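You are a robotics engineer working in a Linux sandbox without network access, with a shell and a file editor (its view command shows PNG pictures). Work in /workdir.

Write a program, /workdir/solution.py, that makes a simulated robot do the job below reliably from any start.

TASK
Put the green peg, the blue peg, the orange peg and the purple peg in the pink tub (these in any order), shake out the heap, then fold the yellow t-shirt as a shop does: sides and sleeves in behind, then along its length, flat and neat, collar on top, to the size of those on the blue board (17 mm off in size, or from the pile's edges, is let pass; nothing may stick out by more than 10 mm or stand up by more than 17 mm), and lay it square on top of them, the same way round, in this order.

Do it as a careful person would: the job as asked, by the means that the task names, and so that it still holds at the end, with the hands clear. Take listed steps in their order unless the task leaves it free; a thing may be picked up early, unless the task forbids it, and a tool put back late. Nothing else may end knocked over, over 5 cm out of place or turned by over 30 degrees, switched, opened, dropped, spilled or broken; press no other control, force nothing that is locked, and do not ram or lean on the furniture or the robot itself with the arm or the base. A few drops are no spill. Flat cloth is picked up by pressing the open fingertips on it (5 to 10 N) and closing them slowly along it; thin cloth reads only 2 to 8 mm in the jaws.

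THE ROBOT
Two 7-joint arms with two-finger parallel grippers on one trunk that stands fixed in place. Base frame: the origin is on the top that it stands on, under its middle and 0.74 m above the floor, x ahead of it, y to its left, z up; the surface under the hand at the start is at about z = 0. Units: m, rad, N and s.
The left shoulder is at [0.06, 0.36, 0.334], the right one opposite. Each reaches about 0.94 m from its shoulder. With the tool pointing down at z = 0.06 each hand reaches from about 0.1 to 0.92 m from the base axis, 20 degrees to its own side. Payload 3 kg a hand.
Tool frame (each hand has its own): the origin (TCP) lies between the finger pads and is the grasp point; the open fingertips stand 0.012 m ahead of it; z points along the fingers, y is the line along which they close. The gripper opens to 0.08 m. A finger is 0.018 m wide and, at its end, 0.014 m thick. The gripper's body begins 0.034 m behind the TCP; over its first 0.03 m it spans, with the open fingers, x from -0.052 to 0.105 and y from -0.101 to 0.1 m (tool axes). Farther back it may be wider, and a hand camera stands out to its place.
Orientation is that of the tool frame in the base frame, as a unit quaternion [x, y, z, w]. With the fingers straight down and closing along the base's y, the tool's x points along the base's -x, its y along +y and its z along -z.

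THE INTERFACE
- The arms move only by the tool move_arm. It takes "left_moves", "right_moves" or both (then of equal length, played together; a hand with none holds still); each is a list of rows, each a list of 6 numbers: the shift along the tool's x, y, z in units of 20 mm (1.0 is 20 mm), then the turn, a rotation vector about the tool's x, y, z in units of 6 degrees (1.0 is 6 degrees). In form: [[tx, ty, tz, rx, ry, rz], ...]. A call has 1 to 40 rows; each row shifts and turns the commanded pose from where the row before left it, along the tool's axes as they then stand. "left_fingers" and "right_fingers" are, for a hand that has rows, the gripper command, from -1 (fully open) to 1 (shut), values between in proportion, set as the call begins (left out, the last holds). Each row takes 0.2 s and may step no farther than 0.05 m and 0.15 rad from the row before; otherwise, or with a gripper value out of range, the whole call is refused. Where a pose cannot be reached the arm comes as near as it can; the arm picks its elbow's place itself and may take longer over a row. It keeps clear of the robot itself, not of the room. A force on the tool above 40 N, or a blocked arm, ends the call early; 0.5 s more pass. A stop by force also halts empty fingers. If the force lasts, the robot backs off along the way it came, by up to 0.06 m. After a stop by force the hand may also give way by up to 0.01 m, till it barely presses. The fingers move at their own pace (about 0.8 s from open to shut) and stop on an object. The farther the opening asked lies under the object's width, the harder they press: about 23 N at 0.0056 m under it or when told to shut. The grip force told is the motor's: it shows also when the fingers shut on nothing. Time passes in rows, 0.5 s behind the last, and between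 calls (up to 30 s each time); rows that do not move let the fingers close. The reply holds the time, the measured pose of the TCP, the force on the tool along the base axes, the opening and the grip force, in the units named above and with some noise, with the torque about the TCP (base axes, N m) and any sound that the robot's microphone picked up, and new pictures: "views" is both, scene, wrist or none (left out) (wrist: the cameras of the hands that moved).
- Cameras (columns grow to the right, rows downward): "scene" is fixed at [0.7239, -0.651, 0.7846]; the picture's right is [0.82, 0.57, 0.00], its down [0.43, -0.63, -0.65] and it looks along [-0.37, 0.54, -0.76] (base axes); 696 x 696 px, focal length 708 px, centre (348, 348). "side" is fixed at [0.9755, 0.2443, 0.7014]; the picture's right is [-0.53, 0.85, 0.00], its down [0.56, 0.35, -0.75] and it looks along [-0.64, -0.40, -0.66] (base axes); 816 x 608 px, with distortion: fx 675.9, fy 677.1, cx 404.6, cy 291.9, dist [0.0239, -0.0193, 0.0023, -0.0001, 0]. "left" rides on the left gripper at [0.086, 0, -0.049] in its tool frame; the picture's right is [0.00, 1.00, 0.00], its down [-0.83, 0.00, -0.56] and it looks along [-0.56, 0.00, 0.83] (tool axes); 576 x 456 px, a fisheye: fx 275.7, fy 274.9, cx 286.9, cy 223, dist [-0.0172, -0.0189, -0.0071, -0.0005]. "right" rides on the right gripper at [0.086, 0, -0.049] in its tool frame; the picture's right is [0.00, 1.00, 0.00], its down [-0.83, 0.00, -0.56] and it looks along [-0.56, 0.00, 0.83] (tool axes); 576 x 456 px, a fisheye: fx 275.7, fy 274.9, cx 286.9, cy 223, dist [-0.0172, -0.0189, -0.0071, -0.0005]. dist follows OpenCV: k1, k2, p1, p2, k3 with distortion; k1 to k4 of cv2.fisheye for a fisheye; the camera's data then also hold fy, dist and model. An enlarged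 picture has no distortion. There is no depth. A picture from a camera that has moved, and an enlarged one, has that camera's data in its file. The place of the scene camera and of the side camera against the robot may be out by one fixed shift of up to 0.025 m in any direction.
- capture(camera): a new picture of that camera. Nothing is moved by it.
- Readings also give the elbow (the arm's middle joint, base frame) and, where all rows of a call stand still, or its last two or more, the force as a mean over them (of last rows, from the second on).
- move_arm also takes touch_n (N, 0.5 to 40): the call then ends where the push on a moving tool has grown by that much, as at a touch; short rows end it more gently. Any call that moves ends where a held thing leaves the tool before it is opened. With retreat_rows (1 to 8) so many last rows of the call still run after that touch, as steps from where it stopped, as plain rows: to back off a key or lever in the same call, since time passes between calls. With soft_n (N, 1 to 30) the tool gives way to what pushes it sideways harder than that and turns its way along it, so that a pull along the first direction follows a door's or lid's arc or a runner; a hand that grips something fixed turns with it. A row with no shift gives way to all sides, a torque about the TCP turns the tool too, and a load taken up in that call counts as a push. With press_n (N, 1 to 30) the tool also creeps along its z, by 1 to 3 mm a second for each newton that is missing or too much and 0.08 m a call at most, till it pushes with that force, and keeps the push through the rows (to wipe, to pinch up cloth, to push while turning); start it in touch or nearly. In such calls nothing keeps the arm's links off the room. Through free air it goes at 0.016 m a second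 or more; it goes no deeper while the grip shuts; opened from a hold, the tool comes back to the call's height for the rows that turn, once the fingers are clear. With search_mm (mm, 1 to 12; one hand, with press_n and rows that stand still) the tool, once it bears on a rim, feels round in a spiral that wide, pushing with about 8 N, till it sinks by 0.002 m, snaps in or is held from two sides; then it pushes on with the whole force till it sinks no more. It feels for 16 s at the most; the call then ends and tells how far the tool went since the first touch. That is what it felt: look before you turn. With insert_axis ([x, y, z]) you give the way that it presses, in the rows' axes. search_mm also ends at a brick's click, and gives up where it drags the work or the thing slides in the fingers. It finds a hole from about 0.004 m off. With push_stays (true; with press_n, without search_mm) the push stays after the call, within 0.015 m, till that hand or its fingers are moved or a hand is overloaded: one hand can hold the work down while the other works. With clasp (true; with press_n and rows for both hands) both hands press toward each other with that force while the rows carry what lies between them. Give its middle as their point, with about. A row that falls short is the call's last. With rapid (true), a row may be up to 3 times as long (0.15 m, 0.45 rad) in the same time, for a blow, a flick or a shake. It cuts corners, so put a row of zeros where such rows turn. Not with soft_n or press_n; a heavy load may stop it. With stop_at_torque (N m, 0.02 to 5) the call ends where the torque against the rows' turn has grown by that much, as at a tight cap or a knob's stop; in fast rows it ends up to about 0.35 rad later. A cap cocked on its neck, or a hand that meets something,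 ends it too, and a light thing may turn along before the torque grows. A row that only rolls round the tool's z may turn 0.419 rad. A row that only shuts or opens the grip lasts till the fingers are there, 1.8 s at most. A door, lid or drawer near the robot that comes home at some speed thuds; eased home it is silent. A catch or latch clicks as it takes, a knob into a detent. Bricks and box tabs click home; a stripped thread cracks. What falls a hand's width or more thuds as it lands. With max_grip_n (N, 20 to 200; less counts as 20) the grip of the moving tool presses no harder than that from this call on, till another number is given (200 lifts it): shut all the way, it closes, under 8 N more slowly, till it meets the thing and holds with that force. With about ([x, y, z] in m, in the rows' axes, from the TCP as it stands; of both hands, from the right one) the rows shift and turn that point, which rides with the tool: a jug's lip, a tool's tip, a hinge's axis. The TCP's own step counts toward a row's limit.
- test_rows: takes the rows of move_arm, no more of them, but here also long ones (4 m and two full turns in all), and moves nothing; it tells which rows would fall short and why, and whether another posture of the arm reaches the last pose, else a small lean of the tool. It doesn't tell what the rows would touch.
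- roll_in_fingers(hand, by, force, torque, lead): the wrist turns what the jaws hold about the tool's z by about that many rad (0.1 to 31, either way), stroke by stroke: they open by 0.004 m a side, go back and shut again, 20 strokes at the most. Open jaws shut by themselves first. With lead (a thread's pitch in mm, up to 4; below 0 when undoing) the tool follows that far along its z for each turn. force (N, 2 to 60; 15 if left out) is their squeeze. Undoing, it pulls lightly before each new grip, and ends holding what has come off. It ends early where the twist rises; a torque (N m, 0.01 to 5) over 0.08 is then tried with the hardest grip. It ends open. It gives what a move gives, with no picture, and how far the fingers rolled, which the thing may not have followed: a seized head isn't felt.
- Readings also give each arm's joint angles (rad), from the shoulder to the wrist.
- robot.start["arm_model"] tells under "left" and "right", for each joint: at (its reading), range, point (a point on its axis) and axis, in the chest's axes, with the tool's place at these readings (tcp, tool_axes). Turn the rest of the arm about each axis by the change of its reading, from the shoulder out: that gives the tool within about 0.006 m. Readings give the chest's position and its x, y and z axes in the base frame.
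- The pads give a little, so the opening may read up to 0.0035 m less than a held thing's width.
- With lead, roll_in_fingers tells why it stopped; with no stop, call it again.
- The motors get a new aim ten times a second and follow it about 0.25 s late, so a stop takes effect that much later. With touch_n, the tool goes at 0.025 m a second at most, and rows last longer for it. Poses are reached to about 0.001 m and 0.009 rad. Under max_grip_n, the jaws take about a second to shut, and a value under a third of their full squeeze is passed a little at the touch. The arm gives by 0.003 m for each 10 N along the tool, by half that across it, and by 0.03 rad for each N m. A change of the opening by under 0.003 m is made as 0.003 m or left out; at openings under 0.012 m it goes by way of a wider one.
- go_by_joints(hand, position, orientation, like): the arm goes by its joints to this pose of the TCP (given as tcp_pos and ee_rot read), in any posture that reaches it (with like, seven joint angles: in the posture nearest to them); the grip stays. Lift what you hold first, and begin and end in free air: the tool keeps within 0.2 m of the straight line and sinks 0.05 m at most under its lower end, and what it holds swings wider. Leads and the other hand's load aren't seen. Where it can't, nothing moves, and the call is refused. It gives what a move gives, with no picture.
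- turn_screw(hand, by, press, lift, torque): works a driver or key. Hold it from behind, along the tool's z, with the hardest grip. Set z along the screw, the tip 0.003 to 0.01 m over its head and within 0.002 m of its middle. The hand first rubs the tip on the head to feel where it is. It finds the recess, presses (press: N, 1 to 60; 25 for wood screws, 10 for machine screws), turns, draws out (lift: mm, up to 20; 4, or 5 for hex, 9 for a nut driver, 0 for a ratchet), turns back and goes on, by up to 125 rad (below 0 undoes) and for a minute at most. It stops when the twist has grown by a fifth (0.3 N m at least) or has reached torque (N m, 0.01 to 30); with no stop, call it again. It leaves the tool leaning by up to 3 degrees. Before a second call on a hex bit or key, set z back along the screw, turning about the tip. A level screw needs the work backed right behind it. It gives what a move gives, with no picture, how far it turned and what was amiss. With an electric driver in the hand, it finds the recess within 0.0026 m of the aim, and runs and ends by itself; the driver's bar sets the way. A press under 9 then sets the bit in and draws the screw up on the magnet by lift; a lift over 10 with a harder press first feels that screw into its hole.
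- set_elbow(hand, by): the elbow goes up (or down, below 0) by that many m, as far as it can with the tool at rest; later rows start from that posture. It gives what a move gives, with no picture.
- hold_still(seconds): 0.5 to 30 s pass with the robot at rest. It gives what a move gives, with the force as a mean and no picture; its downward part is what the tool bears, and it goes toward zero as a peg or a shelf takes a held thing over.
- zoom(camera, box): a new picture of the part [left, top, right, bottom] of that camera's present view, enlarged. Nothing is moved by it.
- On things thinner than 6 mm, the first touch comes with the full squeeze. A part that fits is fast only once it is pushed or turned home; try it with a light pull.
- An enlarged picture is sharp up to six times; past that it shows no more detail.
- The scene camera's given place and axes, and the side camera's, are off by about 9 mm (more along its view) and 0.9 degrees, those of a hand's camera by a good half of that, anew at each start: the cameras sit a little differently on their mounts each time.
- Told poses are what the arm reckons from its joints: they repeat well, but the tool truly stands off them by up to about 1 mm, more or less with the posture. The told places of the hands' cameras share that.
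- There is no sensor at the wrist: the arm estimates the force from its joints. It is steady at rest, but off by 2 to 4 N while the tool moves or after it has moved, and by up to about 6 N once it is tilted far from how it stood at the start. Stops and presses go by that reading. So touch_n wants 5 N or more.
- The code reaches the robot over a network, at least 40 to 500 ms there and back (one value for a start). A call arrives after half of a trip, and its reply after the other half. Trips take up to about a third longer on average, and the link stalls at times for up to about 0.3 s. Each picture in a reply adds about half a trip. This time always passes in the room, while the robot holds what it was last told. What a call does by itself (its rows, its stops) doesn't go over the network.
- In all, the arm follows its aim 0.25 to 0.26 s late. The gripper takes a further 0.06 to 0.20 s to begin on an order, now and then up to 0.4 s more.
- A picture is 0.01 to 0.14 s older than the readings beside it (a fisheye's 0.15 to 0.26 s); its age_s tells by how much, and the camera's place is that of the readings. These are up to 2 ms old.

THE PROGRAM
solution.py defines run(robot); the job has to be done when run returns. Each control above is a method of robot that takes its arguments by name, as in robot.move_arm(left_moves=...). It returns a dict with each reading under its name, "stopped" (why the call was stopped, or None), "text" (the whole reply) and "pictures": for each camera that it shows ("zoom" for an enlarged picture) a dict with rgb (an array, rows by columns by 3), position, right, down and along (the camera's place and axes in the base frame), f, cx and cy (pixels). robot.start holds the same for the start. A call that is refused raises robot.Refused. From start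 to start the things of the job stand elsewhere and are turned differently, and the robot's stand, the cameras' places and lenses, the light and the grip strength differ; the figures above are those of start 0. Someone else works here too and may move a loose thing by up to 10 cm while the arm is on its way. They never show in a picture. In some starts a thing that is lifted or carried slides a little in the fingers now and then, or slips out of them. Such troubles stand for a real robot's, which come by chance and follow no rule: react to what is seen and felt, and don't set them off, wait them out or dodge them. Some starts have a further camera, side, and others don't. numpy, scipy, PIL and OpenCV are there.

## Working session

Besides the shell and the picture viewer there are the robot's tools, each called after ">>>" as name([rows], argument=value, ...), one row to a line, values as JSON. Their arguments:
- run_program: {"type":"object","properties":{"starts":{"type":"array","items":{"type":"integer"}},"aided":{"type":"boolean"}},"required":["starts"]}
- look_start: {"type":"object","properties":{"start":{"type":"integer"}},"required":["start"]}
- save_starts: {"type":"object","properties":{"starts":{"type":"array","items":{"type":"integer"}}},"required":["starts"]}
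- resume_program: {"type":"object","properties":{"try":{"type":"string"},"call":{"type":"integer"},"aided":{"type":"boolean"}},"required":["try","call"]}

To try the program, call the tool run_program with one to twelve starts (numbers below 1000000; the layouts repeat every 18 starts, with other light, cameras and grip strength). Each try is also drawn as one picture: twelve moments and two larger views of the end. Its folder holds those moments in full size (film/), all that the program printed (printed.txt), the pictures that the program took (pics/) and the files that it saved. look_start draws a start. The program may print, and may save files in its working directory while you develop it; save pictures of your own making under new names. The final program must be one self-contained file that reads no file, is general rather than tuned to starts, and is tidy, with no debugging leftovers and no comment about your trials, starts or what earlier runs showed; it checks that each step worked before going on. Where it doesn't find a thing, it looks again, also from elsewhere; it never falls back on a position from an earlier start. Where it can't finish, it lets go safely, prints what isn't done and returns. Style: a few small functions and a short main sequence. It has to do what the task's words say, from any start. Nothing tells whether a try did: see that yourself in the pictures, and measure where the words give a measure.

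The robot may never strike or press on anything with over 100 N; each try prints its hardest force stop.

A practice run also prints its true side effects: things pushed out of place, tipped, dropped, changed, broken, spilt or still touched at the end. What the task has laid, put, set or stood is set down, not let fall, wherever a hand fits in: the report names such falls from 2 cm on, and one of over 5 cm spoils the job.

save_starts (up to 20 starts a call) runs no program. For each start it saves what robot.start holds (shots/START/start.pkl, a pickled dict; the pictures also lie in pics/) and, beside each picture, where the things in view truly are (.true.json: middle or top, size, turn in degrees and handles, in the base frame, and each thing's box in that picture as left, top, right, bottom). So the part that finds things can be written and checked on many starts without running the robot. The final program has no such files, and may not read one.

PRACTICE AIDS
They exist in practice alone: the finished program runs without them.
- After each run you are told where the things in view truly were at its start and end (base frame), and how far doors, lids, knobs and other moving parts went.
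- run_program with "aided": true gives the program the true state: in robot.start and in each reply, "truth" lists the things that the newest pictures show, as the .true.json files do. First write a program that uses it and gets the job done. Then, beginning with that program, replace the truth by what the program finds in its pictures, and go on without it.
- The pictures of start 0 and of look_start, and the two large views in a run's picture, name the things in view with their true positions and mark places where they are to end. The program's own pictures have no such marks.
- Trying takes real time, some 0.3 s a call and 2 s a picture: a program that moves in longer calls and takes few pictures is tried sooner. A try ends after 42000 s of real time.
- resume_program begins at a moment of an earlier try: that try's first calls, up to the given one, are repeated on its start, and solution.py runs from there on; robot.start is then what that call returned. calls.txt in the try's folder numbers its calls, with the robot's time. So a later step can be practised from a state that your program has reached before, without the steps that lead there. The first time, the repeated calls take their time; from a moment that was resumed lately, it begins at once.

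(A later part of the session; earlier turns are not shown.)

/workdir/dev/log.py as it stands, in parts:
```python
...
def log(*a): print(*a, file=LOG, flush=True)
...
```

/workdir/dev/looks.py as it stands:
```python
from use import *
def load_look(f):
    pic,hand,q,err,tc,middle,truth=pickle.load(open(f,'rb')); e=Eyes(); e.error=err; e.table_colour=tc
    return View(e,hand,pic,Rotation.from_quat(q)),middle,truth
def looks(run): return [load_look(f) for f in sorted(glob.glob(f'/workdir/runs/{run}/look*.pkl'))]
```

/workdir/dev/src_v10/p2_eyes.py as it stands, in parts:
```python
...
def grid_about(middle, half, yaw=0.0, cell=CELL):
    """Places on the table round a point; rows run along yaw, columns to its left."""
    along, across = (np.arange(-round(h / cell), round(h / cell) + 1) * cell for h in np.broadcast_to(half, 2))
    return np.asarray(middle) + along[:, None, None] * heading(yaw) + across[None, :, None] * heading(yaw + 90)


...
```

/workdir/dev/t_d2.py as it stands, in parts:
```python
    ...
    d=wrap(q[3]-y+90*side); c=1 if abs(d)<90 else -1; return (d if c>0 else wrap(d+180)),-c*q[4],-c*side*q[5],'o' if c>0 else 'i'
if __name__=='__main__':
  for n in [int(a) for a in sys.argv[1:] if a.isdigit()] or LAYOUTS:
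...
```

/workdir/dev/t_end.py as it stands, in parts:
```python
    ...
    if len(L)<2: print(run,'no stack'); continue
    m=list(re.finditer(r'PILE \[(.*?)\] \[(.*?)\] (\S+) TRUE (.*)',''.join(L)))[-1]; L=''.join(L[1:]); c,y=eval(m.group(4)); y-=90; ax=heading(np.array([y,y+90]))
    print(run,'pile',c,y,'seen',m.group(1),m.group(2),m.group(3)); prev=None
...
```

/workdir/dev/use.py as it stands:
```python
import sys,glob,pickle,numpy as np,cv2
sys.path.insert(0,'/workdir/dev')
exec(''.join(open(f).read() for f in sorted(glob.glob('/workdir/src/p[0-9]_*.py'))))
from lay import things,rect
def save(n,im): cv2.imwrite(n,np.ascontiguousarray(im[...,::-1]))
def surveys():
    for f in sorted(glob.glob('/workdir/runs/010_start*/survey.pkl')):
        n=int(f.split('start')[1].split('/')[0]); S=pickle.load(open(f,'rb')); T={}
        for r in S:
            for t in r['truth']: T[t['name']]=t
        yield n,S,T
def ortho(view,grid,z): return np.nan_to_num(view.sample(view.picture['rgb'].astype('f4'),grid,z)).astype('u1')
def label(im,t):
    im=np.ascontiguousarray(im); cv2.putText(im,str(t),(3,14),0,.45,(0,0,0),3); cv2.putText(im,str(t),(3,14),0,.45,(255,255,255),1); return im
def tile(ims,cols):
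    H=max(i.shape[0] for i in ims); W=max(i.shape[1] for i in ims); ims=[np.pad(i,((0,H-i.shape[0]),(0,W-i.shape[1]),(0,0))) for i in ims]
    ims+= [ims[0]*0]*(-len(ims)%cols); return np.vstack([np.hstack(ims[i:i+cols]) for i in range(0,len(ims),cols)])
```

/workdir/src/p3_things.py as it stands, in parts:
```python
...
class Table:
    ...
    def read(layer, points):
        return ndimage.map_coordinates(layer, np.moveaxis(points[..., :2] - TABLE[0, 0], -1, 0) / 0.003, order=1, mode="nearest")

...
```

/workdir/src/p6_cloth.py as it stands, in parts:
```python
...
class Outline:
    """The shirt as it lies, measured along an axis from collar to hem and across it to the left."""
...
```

>>> run_program(starts=[289,293,299,300,302,303])

```text
start 289: the program ran to its end; ended at 373 s after 123 calls; force stops 0; side effects: none; picture: runs/028_start289/film.png
truly, at the start (base frame, m): green peg middle [0.619, 0.007, 0.009], turned 138.0 degrees; tub top [0.568, -0.321, 0.004], turned 136.0 degrees; blue peg middle [0.549, 0.101, 0.009], turned 73.0 degrees; orange peg middle [0.454, 0.172, 0.009], turned 146.0 degrees; purple peg middle [0.484, -0.02, 0.009], turned 153.0 degrees; yellow t-shirt middle [0.485, -0.524, 0.032], its own corners (two of the hem, then the upper outer ends) [[0.552, -0.481, 0.001], [0.492, -0.523, 0.001], [0.394, -0.46, 0.001], [0.57, -0.565, 0.001]], the middle of its top edge [0.4, -0.544, 0.005], 21% lying open; pink tub middle [0.568, -0.321, 0.028], turned 136.0 degrees; washing basin middle [0.732, -0.226, 0.03], turned 135.0 degrees
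truly, at the end (base frame, m): green peg middle [0.549, -0.317, 0.013], turned 91.0 degrees; tub top [0.568, -0.321, 0.004], turned 136.0 degrees; blue peg middle [0.587, -0.318, 0.013], turned 90.0 degrees; orange peg middle [0.564, -0.337, 0.03], turned 178.0 degrees; purple peg middle [0.571, -0.301, 0.03], turned 180.0 degrees; yellow t-shirt middle [0.219, 0.235, 0.063], its own corners (two of the hem, then the upper outer ends) [[0.255, 0.15, 0.054], [0.136, 0.181, 0.055], [0.2, 0.203, 0.058], [0.243, 0.2, 0.058]], the middle of its top edge [0.178, 0.124, 0.051], 29% lying open; pink tub middle [0.568, -0.321, 0.028], turned 136.0 degrees
Done.
calls 123 real 3912

start 293: the program ran to its end; ended at 396 s after 125 calls; force stops 1, the hardest at 40 N; side effects: ts board was pushed out of place; picture: runs/028_start293/film.png
truly, at the start (base frame, m): green peg middle [0.662, 0.051, 0.009], turned -7.0 degrees; tub top [0.366, -0.13, 0.004], turned 103.0 degrees; blue peg middle [0.653, 0.136, 0.009], turned 80.0 degrees; orange peg middle [0.647, 0.281, 0.009], turned 115.0 degrees; purple peg middle [0.489, 0.083, 0.009], turned 91.0 degrees; yellow t-shirt middle [0.194, -0.167, 0.032], its own corners (two of the hem, then the upper outer ends) [[0.274, -0.163, 0.001], [0.201, -0.17, 0.001], [0.144, -0.068, 0.001], [0.25, -0.244, 0.001]], the middle of its top edge [0.11, -0.145, 0.005], 21% lying open; washing basin middle [0.584, -0.163, 0.03], turned 97.0 degrees; pink tub middle [0.366, -0.13, 0.028], turned 103.0 degrees
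truly, at the end (base frame, m): green peg middle [0.346, -0.119, 0.013], turned 58.0 degrees; tub top [0.366, -0.13, 0.004], turned 103.0 degrees; blue peg middle [0.374, -0.144, 0.013], turned 59.0 degrees; orange peg middle [0.357, -0.148, 0.03], turned 149.0 degrees; purple peg middle [0.375, -0.12, 0.03], turned 148.0 degrees; yellow t-shirt middle [0.526, 0.462, 0.061], its own corners (two of the hem, then the upper outer ends) [[0.416, 0.444, 0.052], [0.458, 0.518, 0.055], [0.511, 0.491, 0.059], [0.522, 0.494, 0.074]], the middle of its top edge [0.413, 0.478, 0.051], 28% lying open; folded white t-shirt middle [0.516, 0.466, 0.039], turned 71.0 degrees; folded red t-shirt middle [0.518, 0.46, 0.018], turned 68.0 degrees; laundry board middle [0.518, 0.462, 0.004], turned 70.0 degrees
Not done: the table isn't left in order: a move was stopped: stopped in row 10 (left hand): the force on the tool passed its limit at 40 N (the readings are from after the stop); the commanded pose is now the measured one.
calls 125 real 4053

start 299: the program ran to its end; ended at 401 s after 122 calls; force stops 0; side effects: ts shirt is still touched; picture: runs/028_start299/film.png
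truly, at the start (base frame, m): green peg middle [0.618, 0.0, 0.009], turned 135.0 degrees; tub top [0.564, -0.328, 0.004], turned 144.0 degrees; blue peg middle [0.539, 0.123, 0.009], turned 24.0 degrees; orange peg middle [0.481, -0.003, 0.009], turned -164.0 degrees; purple peg middle [0.523, -0.102, 0.009], turned 113.0 degrees; yellow t-shirt middle [0.49, -0.533, 0.032], its own corners (two of the hem, then the upper outer ends) [[0.514, -0.458, 0.001], [0.495, -0.528, 0.001], [0.38, -0.545, 0.001], [0.581, -0.509, 0.001]], the middle of its top edge [0.439, -0.604, 0.005], 21% lying open; pink tub middle [0.564, -0.328, 0.028], turned 144.0 degrees; washing basin middle [0.726, -0.218, 0.03], turned 136.0 degrees
truly, at the end (base frame, m): green peg middle [0.55, -0.32, 0.013], turned 102.0 degrees; tub top [0.564, -0.328, 0.004], turned 144.0 degrees; blue peg middle [0.58, -0.324, 0.013], turned 100.0 degrees; orange peg middle [0.575, -0.337, 0.03], turned -170.0 degrees; purple peg middle [0.557, -0.312, 0.03], turned -172.0 degrees; yellow t-shirt middle [0.218, 0.22, 0.062], its own corners (two of the hem, then the upper outer ends) [[0.277, 0.114, 0.053], [0.107, 0.196, 0.045], [0.178, 0.186, 0.057], [0.209, 0.181, 0.055]], the middle of its top edge [0.199, 0.1, 0.051], 31% lying open; pink tub middle [0.564, -0.328, 0.028], turned 144.0 degrees
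Not done: the shirt is 40 mm off the size of the others; the shirt lies 21 mm off the pile's edges.
calls 122 real 4659

start 300: the program ran to its end; ended at 405 s after 119 calls; force stops 0; side effects: none; picture: runs/028_start300/film.png
truly, at the start (base frame, m): green peg middle [0.612, 0.007, 0.009], turned 130.0 degrees; tub top [0.595, -0.343, 0.004], turned 138.0 degrees; blue peg middle [0.549, 0.079, 0.009], turned 134.0 degrees; orange peg middle [0.504, 0.159, 0.009], turned 116.0 degrees; purple peg middle [0.48, -0.018, 0.009], turned 150.0 degrees; yellow t-shirt middle [0.51, -0.508, 0.032], its own corners (two of the hem, then the upper outer ends) [[0.561, -0.447, 0.001], [0.517, -0.505, 0.001], [0.404, -0.475, 0.001], [0.604, -0.52, 0.001]], the middle of its top edge [0.436, -0.553, 0.005], 21% lying open; pink tub middle [0.595, -0.343, 0.028], turned 138.0 degrees; washing basin middle [0.737, -0.17, 0.03], turned 144.0 degrees
truly, at the end (base frame, m): green peg middle [0.573, -0.337, 0.013], turned 89.0 degrees; tub top [0.595, -0.343, 0.004], turned 138.0 degrees; blue peg middle [0.61, -0.345, 0.013], turned 89.0 degrees; orange peg middle [0.593, -0.361, 0.03], turned 180.0 degrees; purple peg middle [0.595, -0.324, 0.03], turned -177.0 degrees; yellow t-shirt middle [0.238, 0.204, 0.062], its own corners (two of the hem, then the upper outer ends) [[0.212, 0.111, 0.051], [0.148, 0.199, 0.061], [0.195, 0.203, 0.058], [0.214, 0.191, 0.062]], the middle of its top edge [0.15, 0.117, 0.049], 30% lying open; pink tub middle [0.595, -0.343, 0.028], turned 138.0 degrees
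truly, parts that move: brown carton back bottom flap turns from 90 (shut) to 0 (open) degrees: 0 at the start, 0 to 0 on the way, 0 at the end; brown carton left bottom flap turns from 90 (shut) to 0 (open) degrees: 0 at the start, 0 to 0 on the way, 0 at the end; brown carton front bottom flap turns from 90 (shut) to 0 (open) degrees: 0 at the start, 0 to 0 on the way, 0 at the end
Done.
calls 119 real 4036

start 302: the program ran to its end; ended at 393 s after 117 calls; force stops 0; side effects: none; picture: runs/028_start302/film.png
truly, at the start (base frame, m): green peg middle [0.536, -0.06, 0.009], turned 125.0 degrees; tub top [0.494, -0.379, 0.004], turned 124.0 degrees; blue peg middle [0.481, 0.031, 0.009], turned 129.0 degrees; orange peg middle [0.395, 0.098, 0.009], turned 151.0 degrees; purple peg middle [0.494, -0.089, 0.009], turned 128.0 degrees; yellow t-shirt middle [0.437, -0.622, 0.032], its own corners (two of the hem, then the upper outer ends) [[0.492, -0.565, 0.001], [0.444, -0.62, 0.001], [0.333, -0.584, 0.001], [0.53, -0.641, 0.001]], the middle of its top edge [0.361, -0.664, 0.005], 21% lying open; pink tub middle [0.494, -0.379, 0.028], turned 124.0 degrees; washing basin middle [0.692, -0.261, 0.03], turned 135.0 degrees; folded white t-shirt middle [0.179, 0.181, 0.039], turned 134.0 degrees; folded red t-shirt middle [0.181, 0.181, 0.018], turned 131.0 degrees
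truly, at the end (base frame, m): green peg middle [0.475, -0.375, 0.013], turned 73.0 degrees; tub top [0.494, -0.379, 0.004], turned 124.0 degrees; blue peg middle [0.509, -0.383, 0.013], turned 80.0 degrees; orange peg middle [0.489, -0.395, 0.03], turned 168.0 degrees; purple peg middle [0.498, -0.365, 0.03], turned 169.0 degrees; yellow t-shirt middle [0.197, 0.192, 0.061], its own corners (two of the hem, then the upper outer ends) [[0.164, 0.091, 0.054], [0.085, 0.179, 0.056], [0.137, 0.189, 0.061], [0.153, 0.172, 0.055]], the middle of its top edge [0.134, 0.098, 0.051], 29% lying open; pink tub middle [0.494, -0.379, 0.028], turned 124.0 degrees
Not done: the shirt is 20 mm off the size of the others.
calls 117 real 4064

start 303: the program ran to its end; ended at 359 s after 116 calls; force stops 0; side effects: none; picture: runs/028_start303/film.png
truly, at the start (base frame, m): green peg middle [0.628, 0.001, 0.009], turned 135.0 degrees; tub top [0.558, -0.326, 0.004], turned 143.0 degrees; blue peg middle [0.546, 0.091, 0.009], turned 165.0 degrees; orange peg middle [0.478, 0.146, 0.009], turned 132.0 degrees; purple peg middle [0.473, -0.023, 0.009], turned 51.0 degrees; yellow t-shirt middle [0.518, -0.57, 0.032], its own corners (two of the hem, then the upper outer ends) [[0.545, -0.496, 0.001], [0.524, -0.566, 0.001], [0.407, -0.577, 0.001], [0.611, -0.55, 0.001]], the middle of its top edge [0.464, -0.639, 0.005], 21% lying open; pink tub middle [0.558, -0.326, 0.028], turned 143.0 degrees; folded white t-shirt middle [0.241, 0.217, 0.039], turned 161.0 degrees; folded red t-shirt middle [0.243, 0.219, 0.018], turned 158.0 degrees; laundry board middle [0.245, 0.218, 0.004], turned 160.0 degrees; washing basin middle [0.795, -0.244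, 0.03], turned 145.0 degrees
truly, at the end (base frame, m): green peg middle [0.544, -0.335, 0.013], turned 99.0 degrees; tub top [0.558, -0.326, 0.004], turned 143.0 degrees; blue peg middle [0.574, -0.322, 0.013], turned 99.0 degrees; orange peg middle [0.564, -0.347, 0.03], turned -173.0 degrees; purple peg middle [0.555, -0.311, 0.03], turned 8.0 degrees; yellow t-shirt middle [0.243, 0.232, 0.062], its own corners (two of the hem, then the upper outer ends) [[0.264, 0.131, 0.06], [0.174, 0.163, 0.051], [0.238, 0.2, 0.06], [0.242, 0.208, 0.069]], the middle of its top edge [0.217, 0.115, 0.051], 30% lying open; pink tub middle [0.558, -0.326, 0.028], turned 143.0 degrees
Done.
calls 116 real 3641
```

```bash
cd /workdir; cat dev/t_fin.py; ls runs/028_start293 runs/028_start293/pics | head -100
```

```text
from looks import *
import re
# t_fin.py cols run:idx,...  ortho of looks at pile in TRUE pile frame with true outline
ims=[]
for spec in sys.argv[2:]:
    run,sel=spec.split(':'); L=looks(run); txt=open(f'/workdir/runs/{run}/log.txt').read()
    c,y=eval([m for m in re.findall(r'TRUE (\(.*\))',txt)][-1]); y-=90; c=np.array(c[:2])
    for i in map(int,sel.split(',')):
        v,m,t=L[i]; g=grid_about(c,0.16,y,0.16/220); im=np.ascontiguousarray(ortho(v,g,0.066)[::-1,::-1]); s=220/0.16
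        cv2.rectangle(im,(int(220-.0945*s),int(220-.1145*s)),(int(220+.0945*s),int(220+.1145*s)),(255,0,0),1)
        ims.append(label(im,f"{run[-3:]}:{i} top {t.get('top_z')}"))
save('v/a.jpg',tile(ims,int(sys.argv[1])))
runs/028_start293:
calls.txt
film
film.png
log.txt
look042.pkl
look044.pkl
look052.pkl
look065.pkl
look075.pkl
look085.pkl
look093.pkl
look096.pkl
look101.pkl
look119.pkl
look121.pkl
pics
printed.txt
solution.py

runs/028_start293/pics:
000_left.json
000_left.png
000_right.json
000_right.png
000_scene.json
000_scene.png
000_side.json
000_side.png
001_left.json
001_left.png
001_right.json
001_right.png
002_left.json
002_left.png
002_right.json
002_right.png
004_left.json
004_left.png
004_right.json
004_right.png
005_left.json
005_left.png
005_right.json
005_right.png
007_left.json
007_left.png
007_right.json
007_right.png
008_left.json
008_left.png
008_right.json
008_right.png
014_left.json
014_left.png
020_left.json
020_left.png
020_right.json
020_right.png
025_left.json
025_left.png
031_left.json
031_left.png
031_right.json
031_right.png
036_left.json
036_left.png
042_left.json
042_left.png
042_right.json
042_right.png
047_left.json
047_left.png
053_left.json
053_left.png
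053_right.json
053_right.png
054_left.json
054_left.png
054_right.json
054_right.png
056_left.json
056_left.png
056_right.json
056_right.png
057_left.json
057_left.png
057_right.json
057_right.png
059_zoom.json
059_zoom.png
060_left.json
060_left.png
060_right.json
060_right.png
061_zoom.json
061_zoom.png
070_left.json
070_left.png
070_right.json
```

```bash
cd /workdir; for s in 293 299; do echo == $s; awk '/NEXT stack/{f=1} f' runs/028_start$s/log.txt | cut -c1-420; done
```

```text
== 293
   NEXT stack yaw -1.7 len 0.451 middle [0.399 0.195] front True Site(hem=array([0.626, 0.18 ]), yaw=0, middle=array([0.406, 0.18 ]))
94 move_arm look/go/travel/play t=290.6 real=2711  | l15 [0.6241, 0.6029, 0.343] [23, 22, 0] F[-2.0, 0.5, -0.9] g0.0159 0.0 el[0.2, 0.6, -0.8, 1.3, 0.4, 1.8, -0.2] | r15 [0.3804, -0.5805, 0.3199] [15, 0, 0] F[2.3, -2.0, -1.2] g0.0165 0.0 el[-0.2, -0.5, -0.4, 2.6, -0.2, 1.0, -0.7]
95 zoom stack/see_pile/look_saved/look t=None real=2714 
       ['1.68 times; it has an f, cx and cy of its own']
96 go_by_joints see_pile/look_saved/look/untwist t=294.6 real=2724  left [0.2999, 0.6598, 0.32] [-0.74, -0.499, -0.147, 2.597, -0.084, 1.037, -0.831]
   PILE [0.5414 0.5667] [0.228 0.188] -17.8 TRUE None
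97 move_arm push_pile/go/travel/play t=299.6 real=2737  | l17 [0.5851, 0.7025, 0.1298] [72, 40, 0] F[-0.1, 0.1, -1.6] g0.08 0.0 el[-0.7, 0.9, 0.0, 1.3, 0.4, 1.6, 0.5] | r17 [0.3799, -0.5799, 0.3197] [15, 0, 0] F[1.9, -3.8, -0.1] g0.08 0.0 el[-0.2, -0.5, -0.4, 2.6, -0.2, 1.1, -0.7]
98 move_arm stack/push_pile/follow/play t=301.1 real=2741  | l3 [0.5844, 0.7019, 0.0304] [73, 40, 0] F[1.0, -0.1, -0.1] g0.08 0.0 el[-0.7, 1.0, 0.0, 1.2, 0.3, 1.5, 0.4]
99 move_arm fold_shirt/stack/push_pile/play t=306.7 real=2762  | l24 [0.5455, 0.5829, 0.0787] [72, 40, 0] F[-0.4, -0.1, -1.6] g0.08 0.2 el[-0.6, 0.6, 0.1, 1.8, 0.4, 1.3, 0.5]
100 move_arm look/go/travel/play t=310.7 real=2779  | l14 [0.5906, 0.4596, 0.3429] [10, 22, 0] F[-0.1, 0.6, 0.9] g0.08 0.1 el[-0.4, 0.2, 0.2, 1.7, -0.0, 1.6, 0.0] | r14 [0.3798, -0.58, 0.3197] [15, 0, 0] F[1.8, -3.7, 0.2] g0.08 0.2 el[-0.2, -0.5, -0.4, 2.6, -0.2, 1.1, -0.7]
101 zoom push_pile/see_pile/look_saved/look t=None real=2783 
       ['1.67 times; it has an f, cx and cy of its own']
   PILE [0.5032 0.4466] [0.228 0.188] -18.4 TRUE None
102 move_arm ready/go/travel/play t=319.3 real=2806  | l18 [0.393, 0.2346, 0.1005] [-91, 35, 0] F[-2.1, 1.8, 0.9] g0.055 0.0 el[-0.0, 0.1, 0.6, 2.6, -0.8, 0.9, -0.4] | r18 [0.3855, -0.0053, 0.1595] [89, -31, 0] F[0.5, -1.3, -0.5] g0.055 0.0 el[1.0, 0.1, -0.1, 2.6, 1.3, 0.4, -1.9]
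103 test_rows plan_logged/approach/ready/shortfall t=None real=2808 
       ['every row is in reach']
   PLAN #1 lack 0.000 cost 12 cpu 0.0
       left [[0.394, 0.234, 0.1, -91, 35, 0], [0.394, 0.234, 0.012, -91, 42, 0], [0.394, 0.234, 0.022, -91, -10, 0], [0.394, 0.234, 0.022, -91, -14, 0], [0.394, 0.234, 0.022, -91, -17, 0], [0.394, 0.234, 0.06, -91, -9, 0], [0.394, 0.234, 0.2, -91, 10, 0], [0.399, 0.253, 0.308, -91, 10, -15], [0.42, 0.391, 0.308, -100, 10, -23], [0.441, 0.528, 0.307, -108, 10, -30], [0.441, 0.528, 0.267, -108, 10, -30], [0.483, 0.514,
       right [[0.389, -0.006, 0.16, 89, -31, 0], [0.389, -0.006, 0.16, 88, -44, 0], [0.389, -0.006, 0.16, 88, -32, 0], [0.392, 0.124, 0.1, 89, -28, 0], [0.392, 0.124, 0.012, 89, -24, 0], [0.392, 0.124, 0.06, 89, -33, 0], [0.392, 0.124, 0.2, 89, -60, 0], [0.392, 0.114, 0.303, 89, -60, 0], [0.389, 0.256, 0.303, 80, -60, 0], [0.387, 0.399, 0.303, 72, -60, 0], [0.387, 0.399, 0.263, 72, -60, 0], [0.429, 0.385, 0.213, 72, 
104 move_arm stack/nip/follow/play t=321.7 real=2829  | l6 [0.3939, 0.2339, 0.0184] [-91, 42, 0] F[-1.9, 2.6, 8.2] g0.055 0.6 el[0.0, 0.5, 0.5, 2.5, -1.1, 1.1, -0.1]
105 move_arm stack/nip/shut/play t=324.3 real=2903  | l3 [0.3943, 0.2333, 0.0185] [-91, 43, 0] F[-1.0, 1.2, 8.0] g0.0075 14.2 el[0.0, 0.5, 0.5, 2.5, -1.1, 1.1, -0.1]
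106 move_arm fold_shirt/stack/follow/play t=327.5 real=3013  | l10 [0.3931, 0.2356, 0.0218] [-91, -14, 0] F[-0.4, 0.7, 5.3] g0.0074 14.0 el[-0.6, 0.5, 0.6, 2.7, -1.1, 0.0, -0.6] | r10 [0.3916, 0.1243, 0.1004] [89, -28, 0] F[0.4, -3.4, -0.9] g0.055 0.0 el[1.1, 0.4, -0.1, 2.2, 1.3, 0.3, -1.7]
107 move_arm stack/nip/follow/play t=330.0 real=3089  | r6 [0.3922, 0.1244, 0.0171] [89, -24, 0] F[-0.9, -1.8, 5.7] g0.0551 0.3 el[1.1, 0.7, -0.0, 2.1, 1.4, 0.2, -1.8]
108 move_arm stack/nip/shut/play t=336.3 real=3282  | r3 [0.3926, 0.1246, 0.017] [89, -24, 0] F[-1.5, -1.1, 5.2] g0.0078 8.6 el[1.1, 0.7, -0.1, 2.1, 1.4, 0.2, -1.8]
109 move_arm fold_shirt/stack/follow/play t=341.2 real=3437  | l17 [0.4405, 0.5295, 0.3049] [-108, 10, -30] F[-2.1, -0.9, -0.4] g0.0072 13.6 el[-1.9, 0.7, 1.9, 2.2, -0.8, 1.8, -1.5] | r17 [0.3861, 0.4005, 0.2993] [72, -60, 0] F[-0.2, -0.1, -2.7] g0.0074 7.5 el[1.2, 0.7, 0.1, 1.4, 1.4, -0.1, -1.4]
110 move_arm stack/lay_down/follow/play t=344.8 real=3557  | l9 [0.6003, 0.469, 0.0814] [-105, 21, -29] F[-1.2, -0.4, 0.2] g0.0072 13.5 el[-0.9, 1.0, 1.0, 1.8, -1.2, 1.6, -1.1] | r9 [0.5569, 0.3478, 0.0815] [69, -45, 22] F[0.3, -1.7, -1.1] g0.0073 7.0 el[0.9, 1.2, -0.1, 0.9, 1.2, 0.7, -1.3]
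111 move_arm stack/lay_down/follow/play t=348.2 real=3656  | l10 [0.6397, 0.4565, 0.1721] [-105, 20, -26] F[-1.5, 1.4, -0.9] g0.0202 0.1 el[-0.9, 0.9, 1.1, 1.7, -1.1, 1.7, -1.2] | r10 [0.5945, 0.3355, 0.1693] [69, -49, 23] F[0.6, -1.8, -1.2] g0.0203 0.2 el[0.9, 1.1, -0.1, 0.9, 1.2, 0.8, -1.3]
112 move_arm ready/go/travel/play t=355.5 real=3674  | l26 [0.4777, 0.3855, 0.1499] [-109, 0, 0] F[0.0, 2.0, 0.1] g0.0798 0.0 el[-1.7, 0.9, 1.6, 2.6, -1.2, 1.0, -1.2] | r26 [0.3777, -0.58, 0.3155] [15, 0, 0] F[1.8, -2.2, -1.2] g0.0797 0.2 el[0.1, -0.6, -0.7, 2.6, -0.4, 1.1, -0.5]
113 set_elbow plan_logged/approach/ready/raise_elbows t=357.6 real=3679 
       ['left hand out of reach, approached as far as the arm can: row 1']
114 test_rows plan_logged/approach/ready/shortfall t=None real=3680 
       ['every row is in reach']
   PLAN #1 lack 0.000 cost 0 cpu 0.2
       left [[0.478, 0.386, 0.15, -108, 0, 0], [0.478, 0.386, 0.07, -108, 0, 0], [0.491, 0.427, 0.07, -108, 0, 0], [0.505, 0.469, 0.07, -108, 0, 0], [0.519, 0.511, 0.07, -108, 0, 0], [0.525, 0.37, 0.07, -108, 0, 0], [0.539, 0.411, 0.07, -108, 0, 0], [0.553, 0.453, 0.07, -108, 0, 0], [0.567, 0.495, 0.07, -108, 0, 0]]
115 move_arm pat/follow/play t=366.8 real=3841  | l40 [0.5384, 0.4113, 0.1121] [-108, 0, 0] F[-0.9, 0.9, 0.8] g0.0798 0.1 el[-1.1, 0.4, 0.9, 2.4, -0.6, 0.6, -1.6]
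116 move_arm pat/follow/play t=371.9 real=3937  | l21 [0.5668, 0.4947, 0.1492] [-109, 0, 0] F[-0.5, 1.0, 0.7] g0.0798 0.0 el[-1.2, 0.4, 0.9, 2.3, -0.5, 0.7, -1.8]
117 move_arm look/go/travel/play t=377.0 real=3953  | l21 [0.5935, 0.4641, 0.3431] [11, 22, 0] F[-0.2, 0.6, -0.4] g0.0798 0.1 el[-0.9, 0.3, 0.8, 1.7, -0.2, 1.6, 0.1] | r21 [0.3802, -0.5796, 0.3199] [15, 0, 0] F[0.5, -3.5, -0.9] g0.0797 0.0 el[0.1, -0.6, -0.6, 2.6, -0.4, 1.1, -0.5]
118 zoom faults/look_saved/look t=None real=3957 
       ['1.67 times; it has an f, cx and cy of its own']
119 go_by_joints faults/look_saved/look/untwist t=380.4 real=3965  left [0.2999, 0.6597, 0.3202] [-0.744, -0.496, -0.145, 2.595, -0.075, 1.042, -0.834]
120 move_arm look/go/travel/play t=383.8 real=3977  | l12 [0.5935, 0.4642, 0.3405] [12, 22, 0] F[-1.2, -0.2, -0.6] g0.0798 0.0 el[-0.4, 0.2, 0.3, 1.7, -0.0, 1.6, 0.0] | r12 [0.3793, -0.5799, 0.3202] [15, 0, 0] F[1.4, -1.8, -0.5] g0.0797 0.0 el[0.1, -0.6, -0.6, 2.6, -0.4, 1.1, -0.5]
121 zoom put_pile_back/see_pile/look_saved/look t=None real=3980 
       ['1.65 times; it has an f, cx and cy of its own']
   PILE [0.5002 0.4423] [0.252 0.222] -18.4 TRUE None
122 move_arm push_pile/go/travel/play t=389.9 real=4000  | l21 [0.4487, 0.2923, 0.1309] [-109, 40, 0] F[-1.4, 1.6, 0.8] g0.0798 0.1 el[-0.1, 0.1, 0.5, 2.6, -1.1, 0.8, -0.6] | r21 [0.3794, -0.5797, 0.3202] [15, 0, 0] F[1.1, -1.9, -0.4] g0.0797 0.0 el[0.1, -0.6, -0.6, 2.6, -0.4, 1.1, -0.5]
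123 move_arm put_pile_back/push_pile/follow/play t=391.3 real=4006  | l3 [0.4503, 0.292, 0.0295] [-108, 40, 0] F[-0.5, 1.1, 1.0] g0.0798 0.1 el[-0.1, 0.4, 0.5, 2.5, -1.4, 0.9, -0.3]
124 move_arm put_pile_back/push_pile/play t=394.1 real=4031 stopped in row 10 (left hand): the force on the tool passed its limit at 40 N (the readings are from after the stop); the commanded pose is now the measured one | l24 [0.4711, 0.355, 0.0192] [-108, 40, 1] F[-1.5, 0.8, 1.2] g0.0798 0.0 el[-0.2, 0.4, 0.4, 2.5, -1.6, 0.8, -0.3]
       ['stops so far: 1, the hardest at 40 N', 'stopped in row 10 (left hand): the force on the tool passed its limit at 40 N (the readings are from after the stop); the commanded pose is now the measured one']
125 move_arm let_go/follow/play t=395.5 real=4053  | l3 [0.4713, 0.3537, 0.1501] [-108, 40, 1] F[-1.0, 2.1, 1.0] g0.0798 0.1 el[-0.2, -0.0, 0.4, 2.7, -1.2, 0.8, -0.7]
       ['stops so far: 1, the hardest at 40 N']
== 299
   NEXT stack yaw 48.1 len 0.451 middle [ 0.403 -0.052] front True Site(hem=array([0.563, 0.108]), yaw=50, middle=array([ 0.42158673, -0.06052978]))
100 move_arm look/go/travel/play t=314.2 real=2851  | l11 [0.3, 0.6605, 0.3197] [0, 0, 0] F[0.2, -0.8, -3.0] g0.0156 0.0 el[-0.7, -0.5, -0.1, 2.6, -0.1, 1.0, -0.8] | r11 [0.3046, 0.2277, 0.3419] [14, 22, 0] F[-0.1, -1.7, -1.5] g0.0159 0.0 el[1.0, 0.4, 0.1, 1.4, 0.2, 1.5, 0.8]
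101 zoom stack/see_pile/look_saved/look t=None real=2856 
       ['1.68 times; it has an f, cx and cy of its own']
   PILE [0.2161 0.204 ] [0.228 0.19 ] 69.8 TRUE None
102 move_arm ready/go/travel/play t=330.4 real=2919  | l26 [0.3645, -0.0253, 0.1006] [-42, 40, 0] F[-2.4, 0.2, 1.7] g0.0546 0.1 el[0.3, 0.7, 0.7, 1.8, -0.3, 1.4, 0.4] | r26 [0.5526, -0.1928, 0.1617] [139, -36, 0] F[1.5, 1.0, -0.3] g0.0549 0.1 el[0.3, 0.4, -0.1, 2.0, 0.6, 1.2, -2.6]
103 test_rows plan_logged/approach/ready/shortfall t=None real=2922 
       ['every row is in reach']
   PLAN #1 lack 0.000 cost 45 cpu 0.1
       left [[0.365, -0.026, 0.1, -42, 40, 0], [0.365, -0.026, 0.012, -42, 43, 0], [0.365, -0.026, 0.022, -42, -9, 0], [0.365, -0.026, 0.022, -42, -11, 0], [0.365, -0.026, 0.022, -42, -15, 0], [0.365, -0.026, 0.06, -42, -11, 0], [0.365, -0.026, 0.2, -42, 7, 0], [0.354, -0.009, 0.308, -42, 10, -14], [0.241, 0.068, 0.308, -31, 10, -17], [0.126, 0.146, 0.307, -20, 10, -5], [0.126, 0.146, 0.267, -20, 10, 9], [0.141, 0.18
       right [[0.552, -0.193, 0.16, 138, -36, 0], [0.552, -0.193, 0.16, 138, -40, 0], [0.552, -0.193, 0.16, 138, -29, 0], [0.455, -0.106, 0.1, 138, -26, 0], [0.455, -0.106, 0.012, 138, -22, 0], [0.455, -0.106, 0.06, 138, -28, 0], [0.455, -0.106, 0.2, 138, -60, 0], [0.463, -0.113, 0.303, 138, -60, 0], [0.364, -0.014, 0.303, 149, -60, -2], [0.264, 0.085, 0.303, 160, -60, -9], [0.264, 0.085, 0.263, 160, -60, -13], [0.27
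104 move_arm stack/nip/follow/play t=332.7 real=2953  | l6 [0.3654, -0.0262, 0.019] [-42, 43, 0] F[-3.7, -0.4, 15.2] g0.0546 0.1 el[0.3, 0.9, 0.6, 1.7, -0.3, 1.4, 0.4]
105 move_arm stack/nip/shut/play t=335.6 real=3044  | l3 [0.3662, -0.0274, 0.019] [-42, 44, 0] F[-4.0, -1.8, 13.8] g0.0063 15.0 el[0.3, 0.9, 0.6, 1.7, -0.3, 1.4, 0.4]
106 move_arm fold_shirt/stack/follow/play t=338.6 real=3146  | l10 [0.3627, -0.0241, 0.0206] [-42, -11, 0] F[-1.1, 0.9, 6.3] g0.006 15.2 el[0.6, 0.5, 0.2, 2.4, -1.1, 0.1, 1.1] | r10 [0.4558, -0.1065, 0.1007] [138, -25, 0] F[0.5, -1.1, -0.6] g0.0549 0.0 el[0.5, 0.3, 0.0, 2.4, 0.6, 0.8, -2.4]
107 move_arm stack/nip/follow/play t=341.1 real=3211  | r6 [0.4561, -0.1054, 0.0171] [139, -22, 0] F[-2.4, 0.0, 11.8] g0.0549 0.8 el[0.5, 0.5, 0.0, 2.3, 0.7, 0.6, -2.5]
108 move_arm stack/nip/shut/play t=347.3 real=3379  | r3 [0.4567, -0.1054, 0.0173] [139, -22, 0] F[-1.1, 1.0, 10.9] g0.0075 5.7 el[0.5, 0.5, 0.0, 2.3, 0.7, 0.6, -2.5]
109 move_arm stack/nip/shut/play t=349.1 real=3427  | r3 [0.4567, -0.1054, 0.0173] [139, -22, 0] F[-1.1, 1.0, 10.9] g0.0075 5.9 el[0.5, 0.5, 0.0, 2.3, 0.7, 0.6, -2.5]
110 move_arm stack/nip/shut/play t=350.8 real=3475  | r3 [0.4567, -0.1054, 0.0173] [139, -22, 0] F[-1.1, 1.0, 10.9] g0.0075 5.9 el[0.5, 0.5, 0.0, 2.3, 0.7, 0.6, -2.5]
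111 move_arm fold_shirt/stack/follow/play t=355.3 real=3600  | l17 [0.1261, 0.1463, 0.3039] [-20, 10, -5] F[0.6, -0.2, -1.6] g0.006 14.4 el[0.4, -1.3, 0.6, 2.9, 0.7, 1.6, 0.2] | r17 [0.2612, 0.0832, 0.3008] [160, -60, -10] F[-1.3, -0.8, 0.1] g0.0063 2.5 el[0.5, 0.0, 0.4, 2.3, 1.0, 1.4, -2.4]
112 move_arm stack/lay_down/follow/play t=360.8 real=3759  | l21 [0.1893, 0.3054, 0.0824] [-12, 47, -27] F[0.2, -1.2, 0.1] g0.0057 13.7 el[-0.5, 0.0, 0.5, 3.0, 0.4, 1.0, -0.3] | r21 [0.3205, 0.2529, 0.0805] [146, -63, 0] F[0.3, 0.3, 0.7] g0.0039 22.7 el[0.7, 0.9, 0.2, 1.6, 1.1, 1.1, -2.4]
113 move_arm stack/lay_down/follow/play t=364.2 real=3854  | l10 [0.2038, 0.3434, 0.1725] [-23, 36, -37] F[1.4, 0.7, 0.3] g0.0198 0.0 el[-0.5, -0.4, 0.4, 3.0, 0.4, 1.4, -0.7] | r10 [0.3326, 0.2896, 0.1705] [151, -59, 5] F[-0.2, -1.1, 0.3] g0.0198 0.0 el[0.8, 0.9, 0.2, 1.4, 0.9, 1.4, -2.1]
114 move_arm ready/go/travel/play t=369.1 real=3964  | l13 [0.299, 0.6599, 0.3206] [0, 0, 0] F[-1.8, -0.8, -1.7] g0.0795 0.1 el[-0.9, -0.5, 0.0, 2.6, 0.0, 1.0, -0.9] | r13 [0.2767, 0.1777, 0.1504] [160, 0, 0] F[0.3, 0.6, 0.1] g0.0801 0.1 el[1.3, 0.3, -0.1, 2.1, 0.1, 0.7, -1.6]
115 test_rows plan_logged/approach/ready/shortfall t=None real=3971 
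       ['right hand would fall short: row 12 (row 12: the arm would meet the other arm; short by 0.007 m and 0.0 rad; another posture of the arm reaches the last pose)']
116 move_arm ready/go/travel/play t=375.3 real=4077  | l25 [0.2998, 0.6596, 0.3207] [0, 0, 0] F[-1.7, -0.3, -1.8] g0.0795 0.1 el[-0.9, -0.5, 0.0, 2.6, 0.0, 1.0, -0.9] | r25 [0.2762, 0.176, 0.1497] [-20, 0, 0] F[2.6, 2.0, 0.0] g0.0801 0.0 el[1.8, 0.4, -0.7, 2.1, 0.4, 0.7, 1.3]
117 test_rows plan_logged/approach/ready/shortfall t=None real=4082 
       ['every row is in reach']
   PLAN #2 lack 0.002 cost 88 cpu 0.5
       right [[0.276, 0.177, 0.15, -20, 0, 0], [0.276, 0.177, 0.07, -20, 0, 0], [0.235, 0.192, 0.07, -20, 0, 0], [0.194, 0.207, 0.07, -16, 7, 0], [0.152, 0.222, 0.07, -11, 23, 0], [0.294, 0.223, 0.07, -20, -2, 0], [0.252, 0.239, 0.07, -20, 0, 0], [0.211, 0.254, 0.07, -17, 23, 0], [0.17, 0.269, 0.07, -13, 42, 0]]
118 move_arm pat/follow/play t=385.3 real=4303  | r40 [0.2735, 0.23, 0.1125] [-20, -1, -1] F[0.9, 0.0, -0.4] g0.0801 0.1 el[1.3, 0.5, -0.1, 1.9, 0.0, 0.7, 1.6]
119 move_arm pat/follow/play t=391.5 real=4449  | r25 [0.1692, 0.2694, 0.1501] [-13, 42, 0] F[0.3, 1.3, -0.8] g0.0801 0.1 el[0.7, 0.7, 0.6, 1.8, 0.5, 0.9, 1.1]
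120 move_arm look/go/travel/play t=394.8 real=4519  | l9 [0.2998, 0.6603, 0.3198] [0, 0, 0] F[-1.6, 0.1, -0.4] g0.0795 0.0 el[-0.6, -0.5, -0.3, 2.6, -0.2, 1.1, -0.8] | r9 [0.3048, 0.2264, 0.3416] [15, 22, 0] F[-0.4, -0.3, -3.0] g0.0801 0.0 el[0.7, 0.5, 0.5, 1.4, 0.1, 1.5, 0.9]
121 zoom faults/look_saved/look t=None real=4533 
       ['1.69 times; it has an f, cx and cy of its own']
122 move_arm go/travel/play t=401.1 real=4659  | l23 [0.2997, 0.6603, 0.3193] [0, 0, 0] F[-1.0, 0.6, 0.3] g0.0795 0.1 el[-0.6, -0.5, -0.3, 2.6, -0.2, 1.0, -0.8] | r23 [0.3823, -0.5791, 0.3214] [15, 0, 0] F[0.0, 1.2, 0.3] g0.0801 0.1 el[-0.2, -0.5, -0.4, 2.6, -0.2, 1.1, -0.7]
```

```bash
cd /workdir; cat > dev/t_fin.py <<'EOF'
from looks import *
import re
# t_fin.py cols run...  ortho of the faults look in the frame of the pile as last measured before the stack
def final_look(run):
    txt=open(f'/workdir/runs/{run}/log.txt').read(); call=int(re.findall(r'\n(\d+) zoom faults',txt)[-1]); pre=txt[:txt.rindex('zoom faults')]
    m=re.findall(r'PILE \[(.*?)\] \[(.*?)\] (\S+)',pre)[-1]; f=[f for f in sorted(glob.glob(f'/workdir/runs/{run}/look*.pkl')) if int(f[-7:-4])>=call][0]
    return load_look(f)[0],np.array(m[0].split(),float),float(m[2])
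if __name__=='__main__':
    ims=[]
    for run in sys.argv[2:]:
        v,c,y=final_look(run); g=grid_about(c,0.16,y,0.16/220); im=np.ascontiguousarray(ortho(v,g,0.066)[::-1,::-1]); s=220/0.16
        cv2.rectangle(im,(int(220-.0945*s),int(220-.1145*s)),(int(220+.0945*s),int(220+.1145*s)),(255,0,0),1)
        o=Outline(v,c,y,0.066); a,b=o.along-o.axes[0]@c,o.across-o.axes[1]@c
        print(run,'u %.3f %.3f'%(a.min(),a.max()),'v',[(np.array([b[abs(a-u)<0.004].min(),b[abs(a-u)<0.004].max()])*1000).round().astype(int).tolist() for u in (-0.08,-0.05,0,0.05,0.09)])
        ims.append(label(im,run[-3:]))
    save('v/a.jpg',tile(ims,int(sys.argv[1])))
EOF
cd dev; python3 t_fin.py 3 028_start289 028_start293 028_start299 028_start300 028_start302 028_start303
```

```text
028_start289 u -0.112 0.122 v [[-102, 94], [-102, 100], [-104, 96], [-96, 94], [-80, 96]]
028_start293 u -0.116 0.116 v [[-104, 78], [-104, 86], [-96, 92], [-86, 94], [-80, 88]]
028_start299 u -0.114 0.124 v [[-98, 92], [-110, 104], [-114, 110], [-100, 114], [-86, 100]]
028_start300 u -0.126 0.114 v [[-100, 88], [-100, 98], [-98, 96], [-86, 96], [-78, 92]]
028_start302 u -0.104 0.128 v [[-100, 76], [-108, 92], [-108, 100], [-100, 100], [-92, 96]]
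028_start303 u -0.118 0.120 v [[-102, 86], [-104, 96], [-98, 100], [-88, 100], [-82, 102]]
```

View /workdir/dev/v/a.jpg

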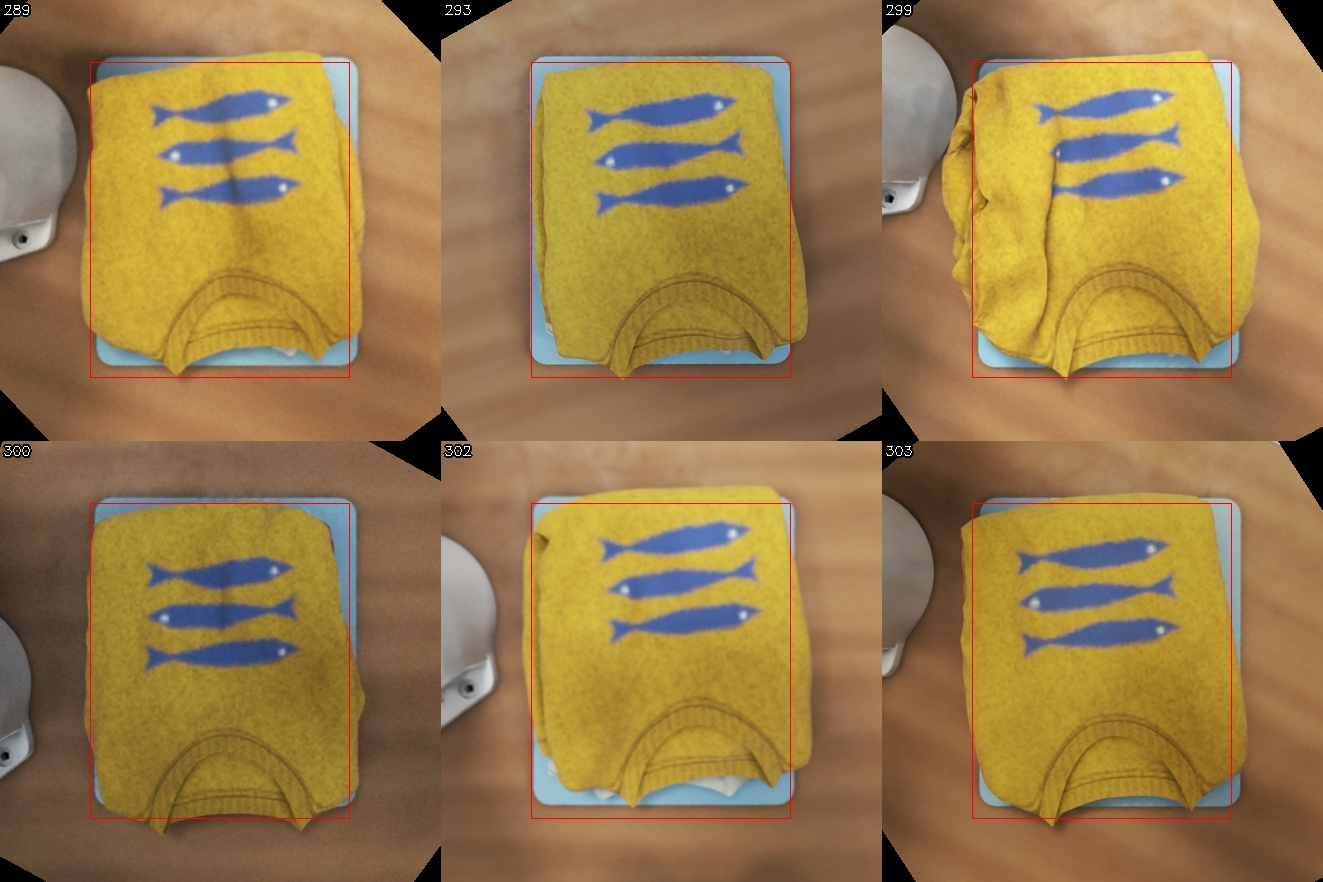

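```bash
cd /workdir; ls runs/028_start299/film runs/028_start299/pics | grep -v json | tail -45 | tr '\n' ' '; grep -A2 "PLAN #1 lack 0.000 cost 45" runs/028_start299/log.txt | sed 's/\], \[/\n/g' | sed -n '9,18p;26,36p'; cat dev/sheet.py
```

```text
064_zoom.png 065_left.png 065_right.png 066_zoom.png 075_left.png 075_right.png 076_zoom.png 095_left.png 095_right.png 096_zoom.png 109_left.png 109_right.png 110_zoom.png 119_left.png 119_right.png 120_zoom.png 129_left.png 129_right.png 131_zoom.png 132_left.png 132_right.png 133_zoom.png 138_left.png 138_scene.png 139_left.png 139_right.png 139_scene.png 141_right.png 141_scene.png 142_right.png 142_scene.png 143_right.png 143_scene.png 144_left.png 144_right.png 144_scene.png 145_left.png 145_right.png 145_scene.png 146_left.png 146_right.png 146_scene.png 154_left.png 154_right.png 155_zoom.png 0.354, -0.009, 0.308, -42, 10, -14
0.241, 0.068, 0.308, -31, 10, -17
0.126, 0.146, 0.307, -20, 10, -5
0.126, 0.146, 0.267, -20, 10, 9
0.141, 0.188, 0.217, -22, 19, 22
0.158, 0.228, 0.167, -14, 61, -24
0.175, 0.269, 0.117, -11, 55, -26
0.19, 0.306, 0.083, -12, 47, -27
0.204, 0.343, 0.083, -22, 40, -34
0.204, 0.343, 0.172, -22, 36, -37]]
0.463, -0.113, 0.303, 138, -60, 0
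0.364, -0.014, 0.303, 149, -60, -2
0.264, 0.085, 0.303, 160, -60, -9
0.264, 0.085, 0.263, 160, -60, -13
0.279, 0.127, 0.213, 160, -71, -31
0.294, 0.17, 0.164, 158, -73, -36
0.308, 0.213, 0.115, 148, -66, -18
0.32, 0.253, 0.081, 146, -63, -1
0.334, 0.29, 0.081, 144, -60, 2
0.334, 0.29, 0.17, 150, -59, 5]]
import sys,cv2,numpy as np,glob,os
# usage: sheet.py out cols height files...
out,cols,H=sys.argv[1],int(sys.argv[2]),int(sys.argv[3]); ims=[]
for f in sys.argv[4:]:
    im=cv2.imread(f)
    if im is None: print('missing',f); continue
    im=cv2.resize(im,(int(im.shape[1]*H/im.shape[0]),H),interpolation=cv2.INTER_AREA)
    p=f.split('/'); lab=(p[-3].split('_')[0]+' ' if len(p)>2 and p[-2] in('pics','film') else (p[-2]+' ' if len(p)>1 else ''))+p[-1][:-4]
    cv2.putText(im,lab,(3,14),0,.45,(0,0,0),3); cv2.putText(im,lab,(3,14),0,.45,(255,255,255),1); ims.append(im)
rows=[np.hstack(ims[i:i+cols]) for i in range(0,len(ims),cols)]
W=max(r.shape[1] for r in rows)
cv2.imwrite(out,np.vstack([np.pad(r,((0,0),(0,W-r.shape[1]),(0,0))) for r in rows]),[1,90])
```

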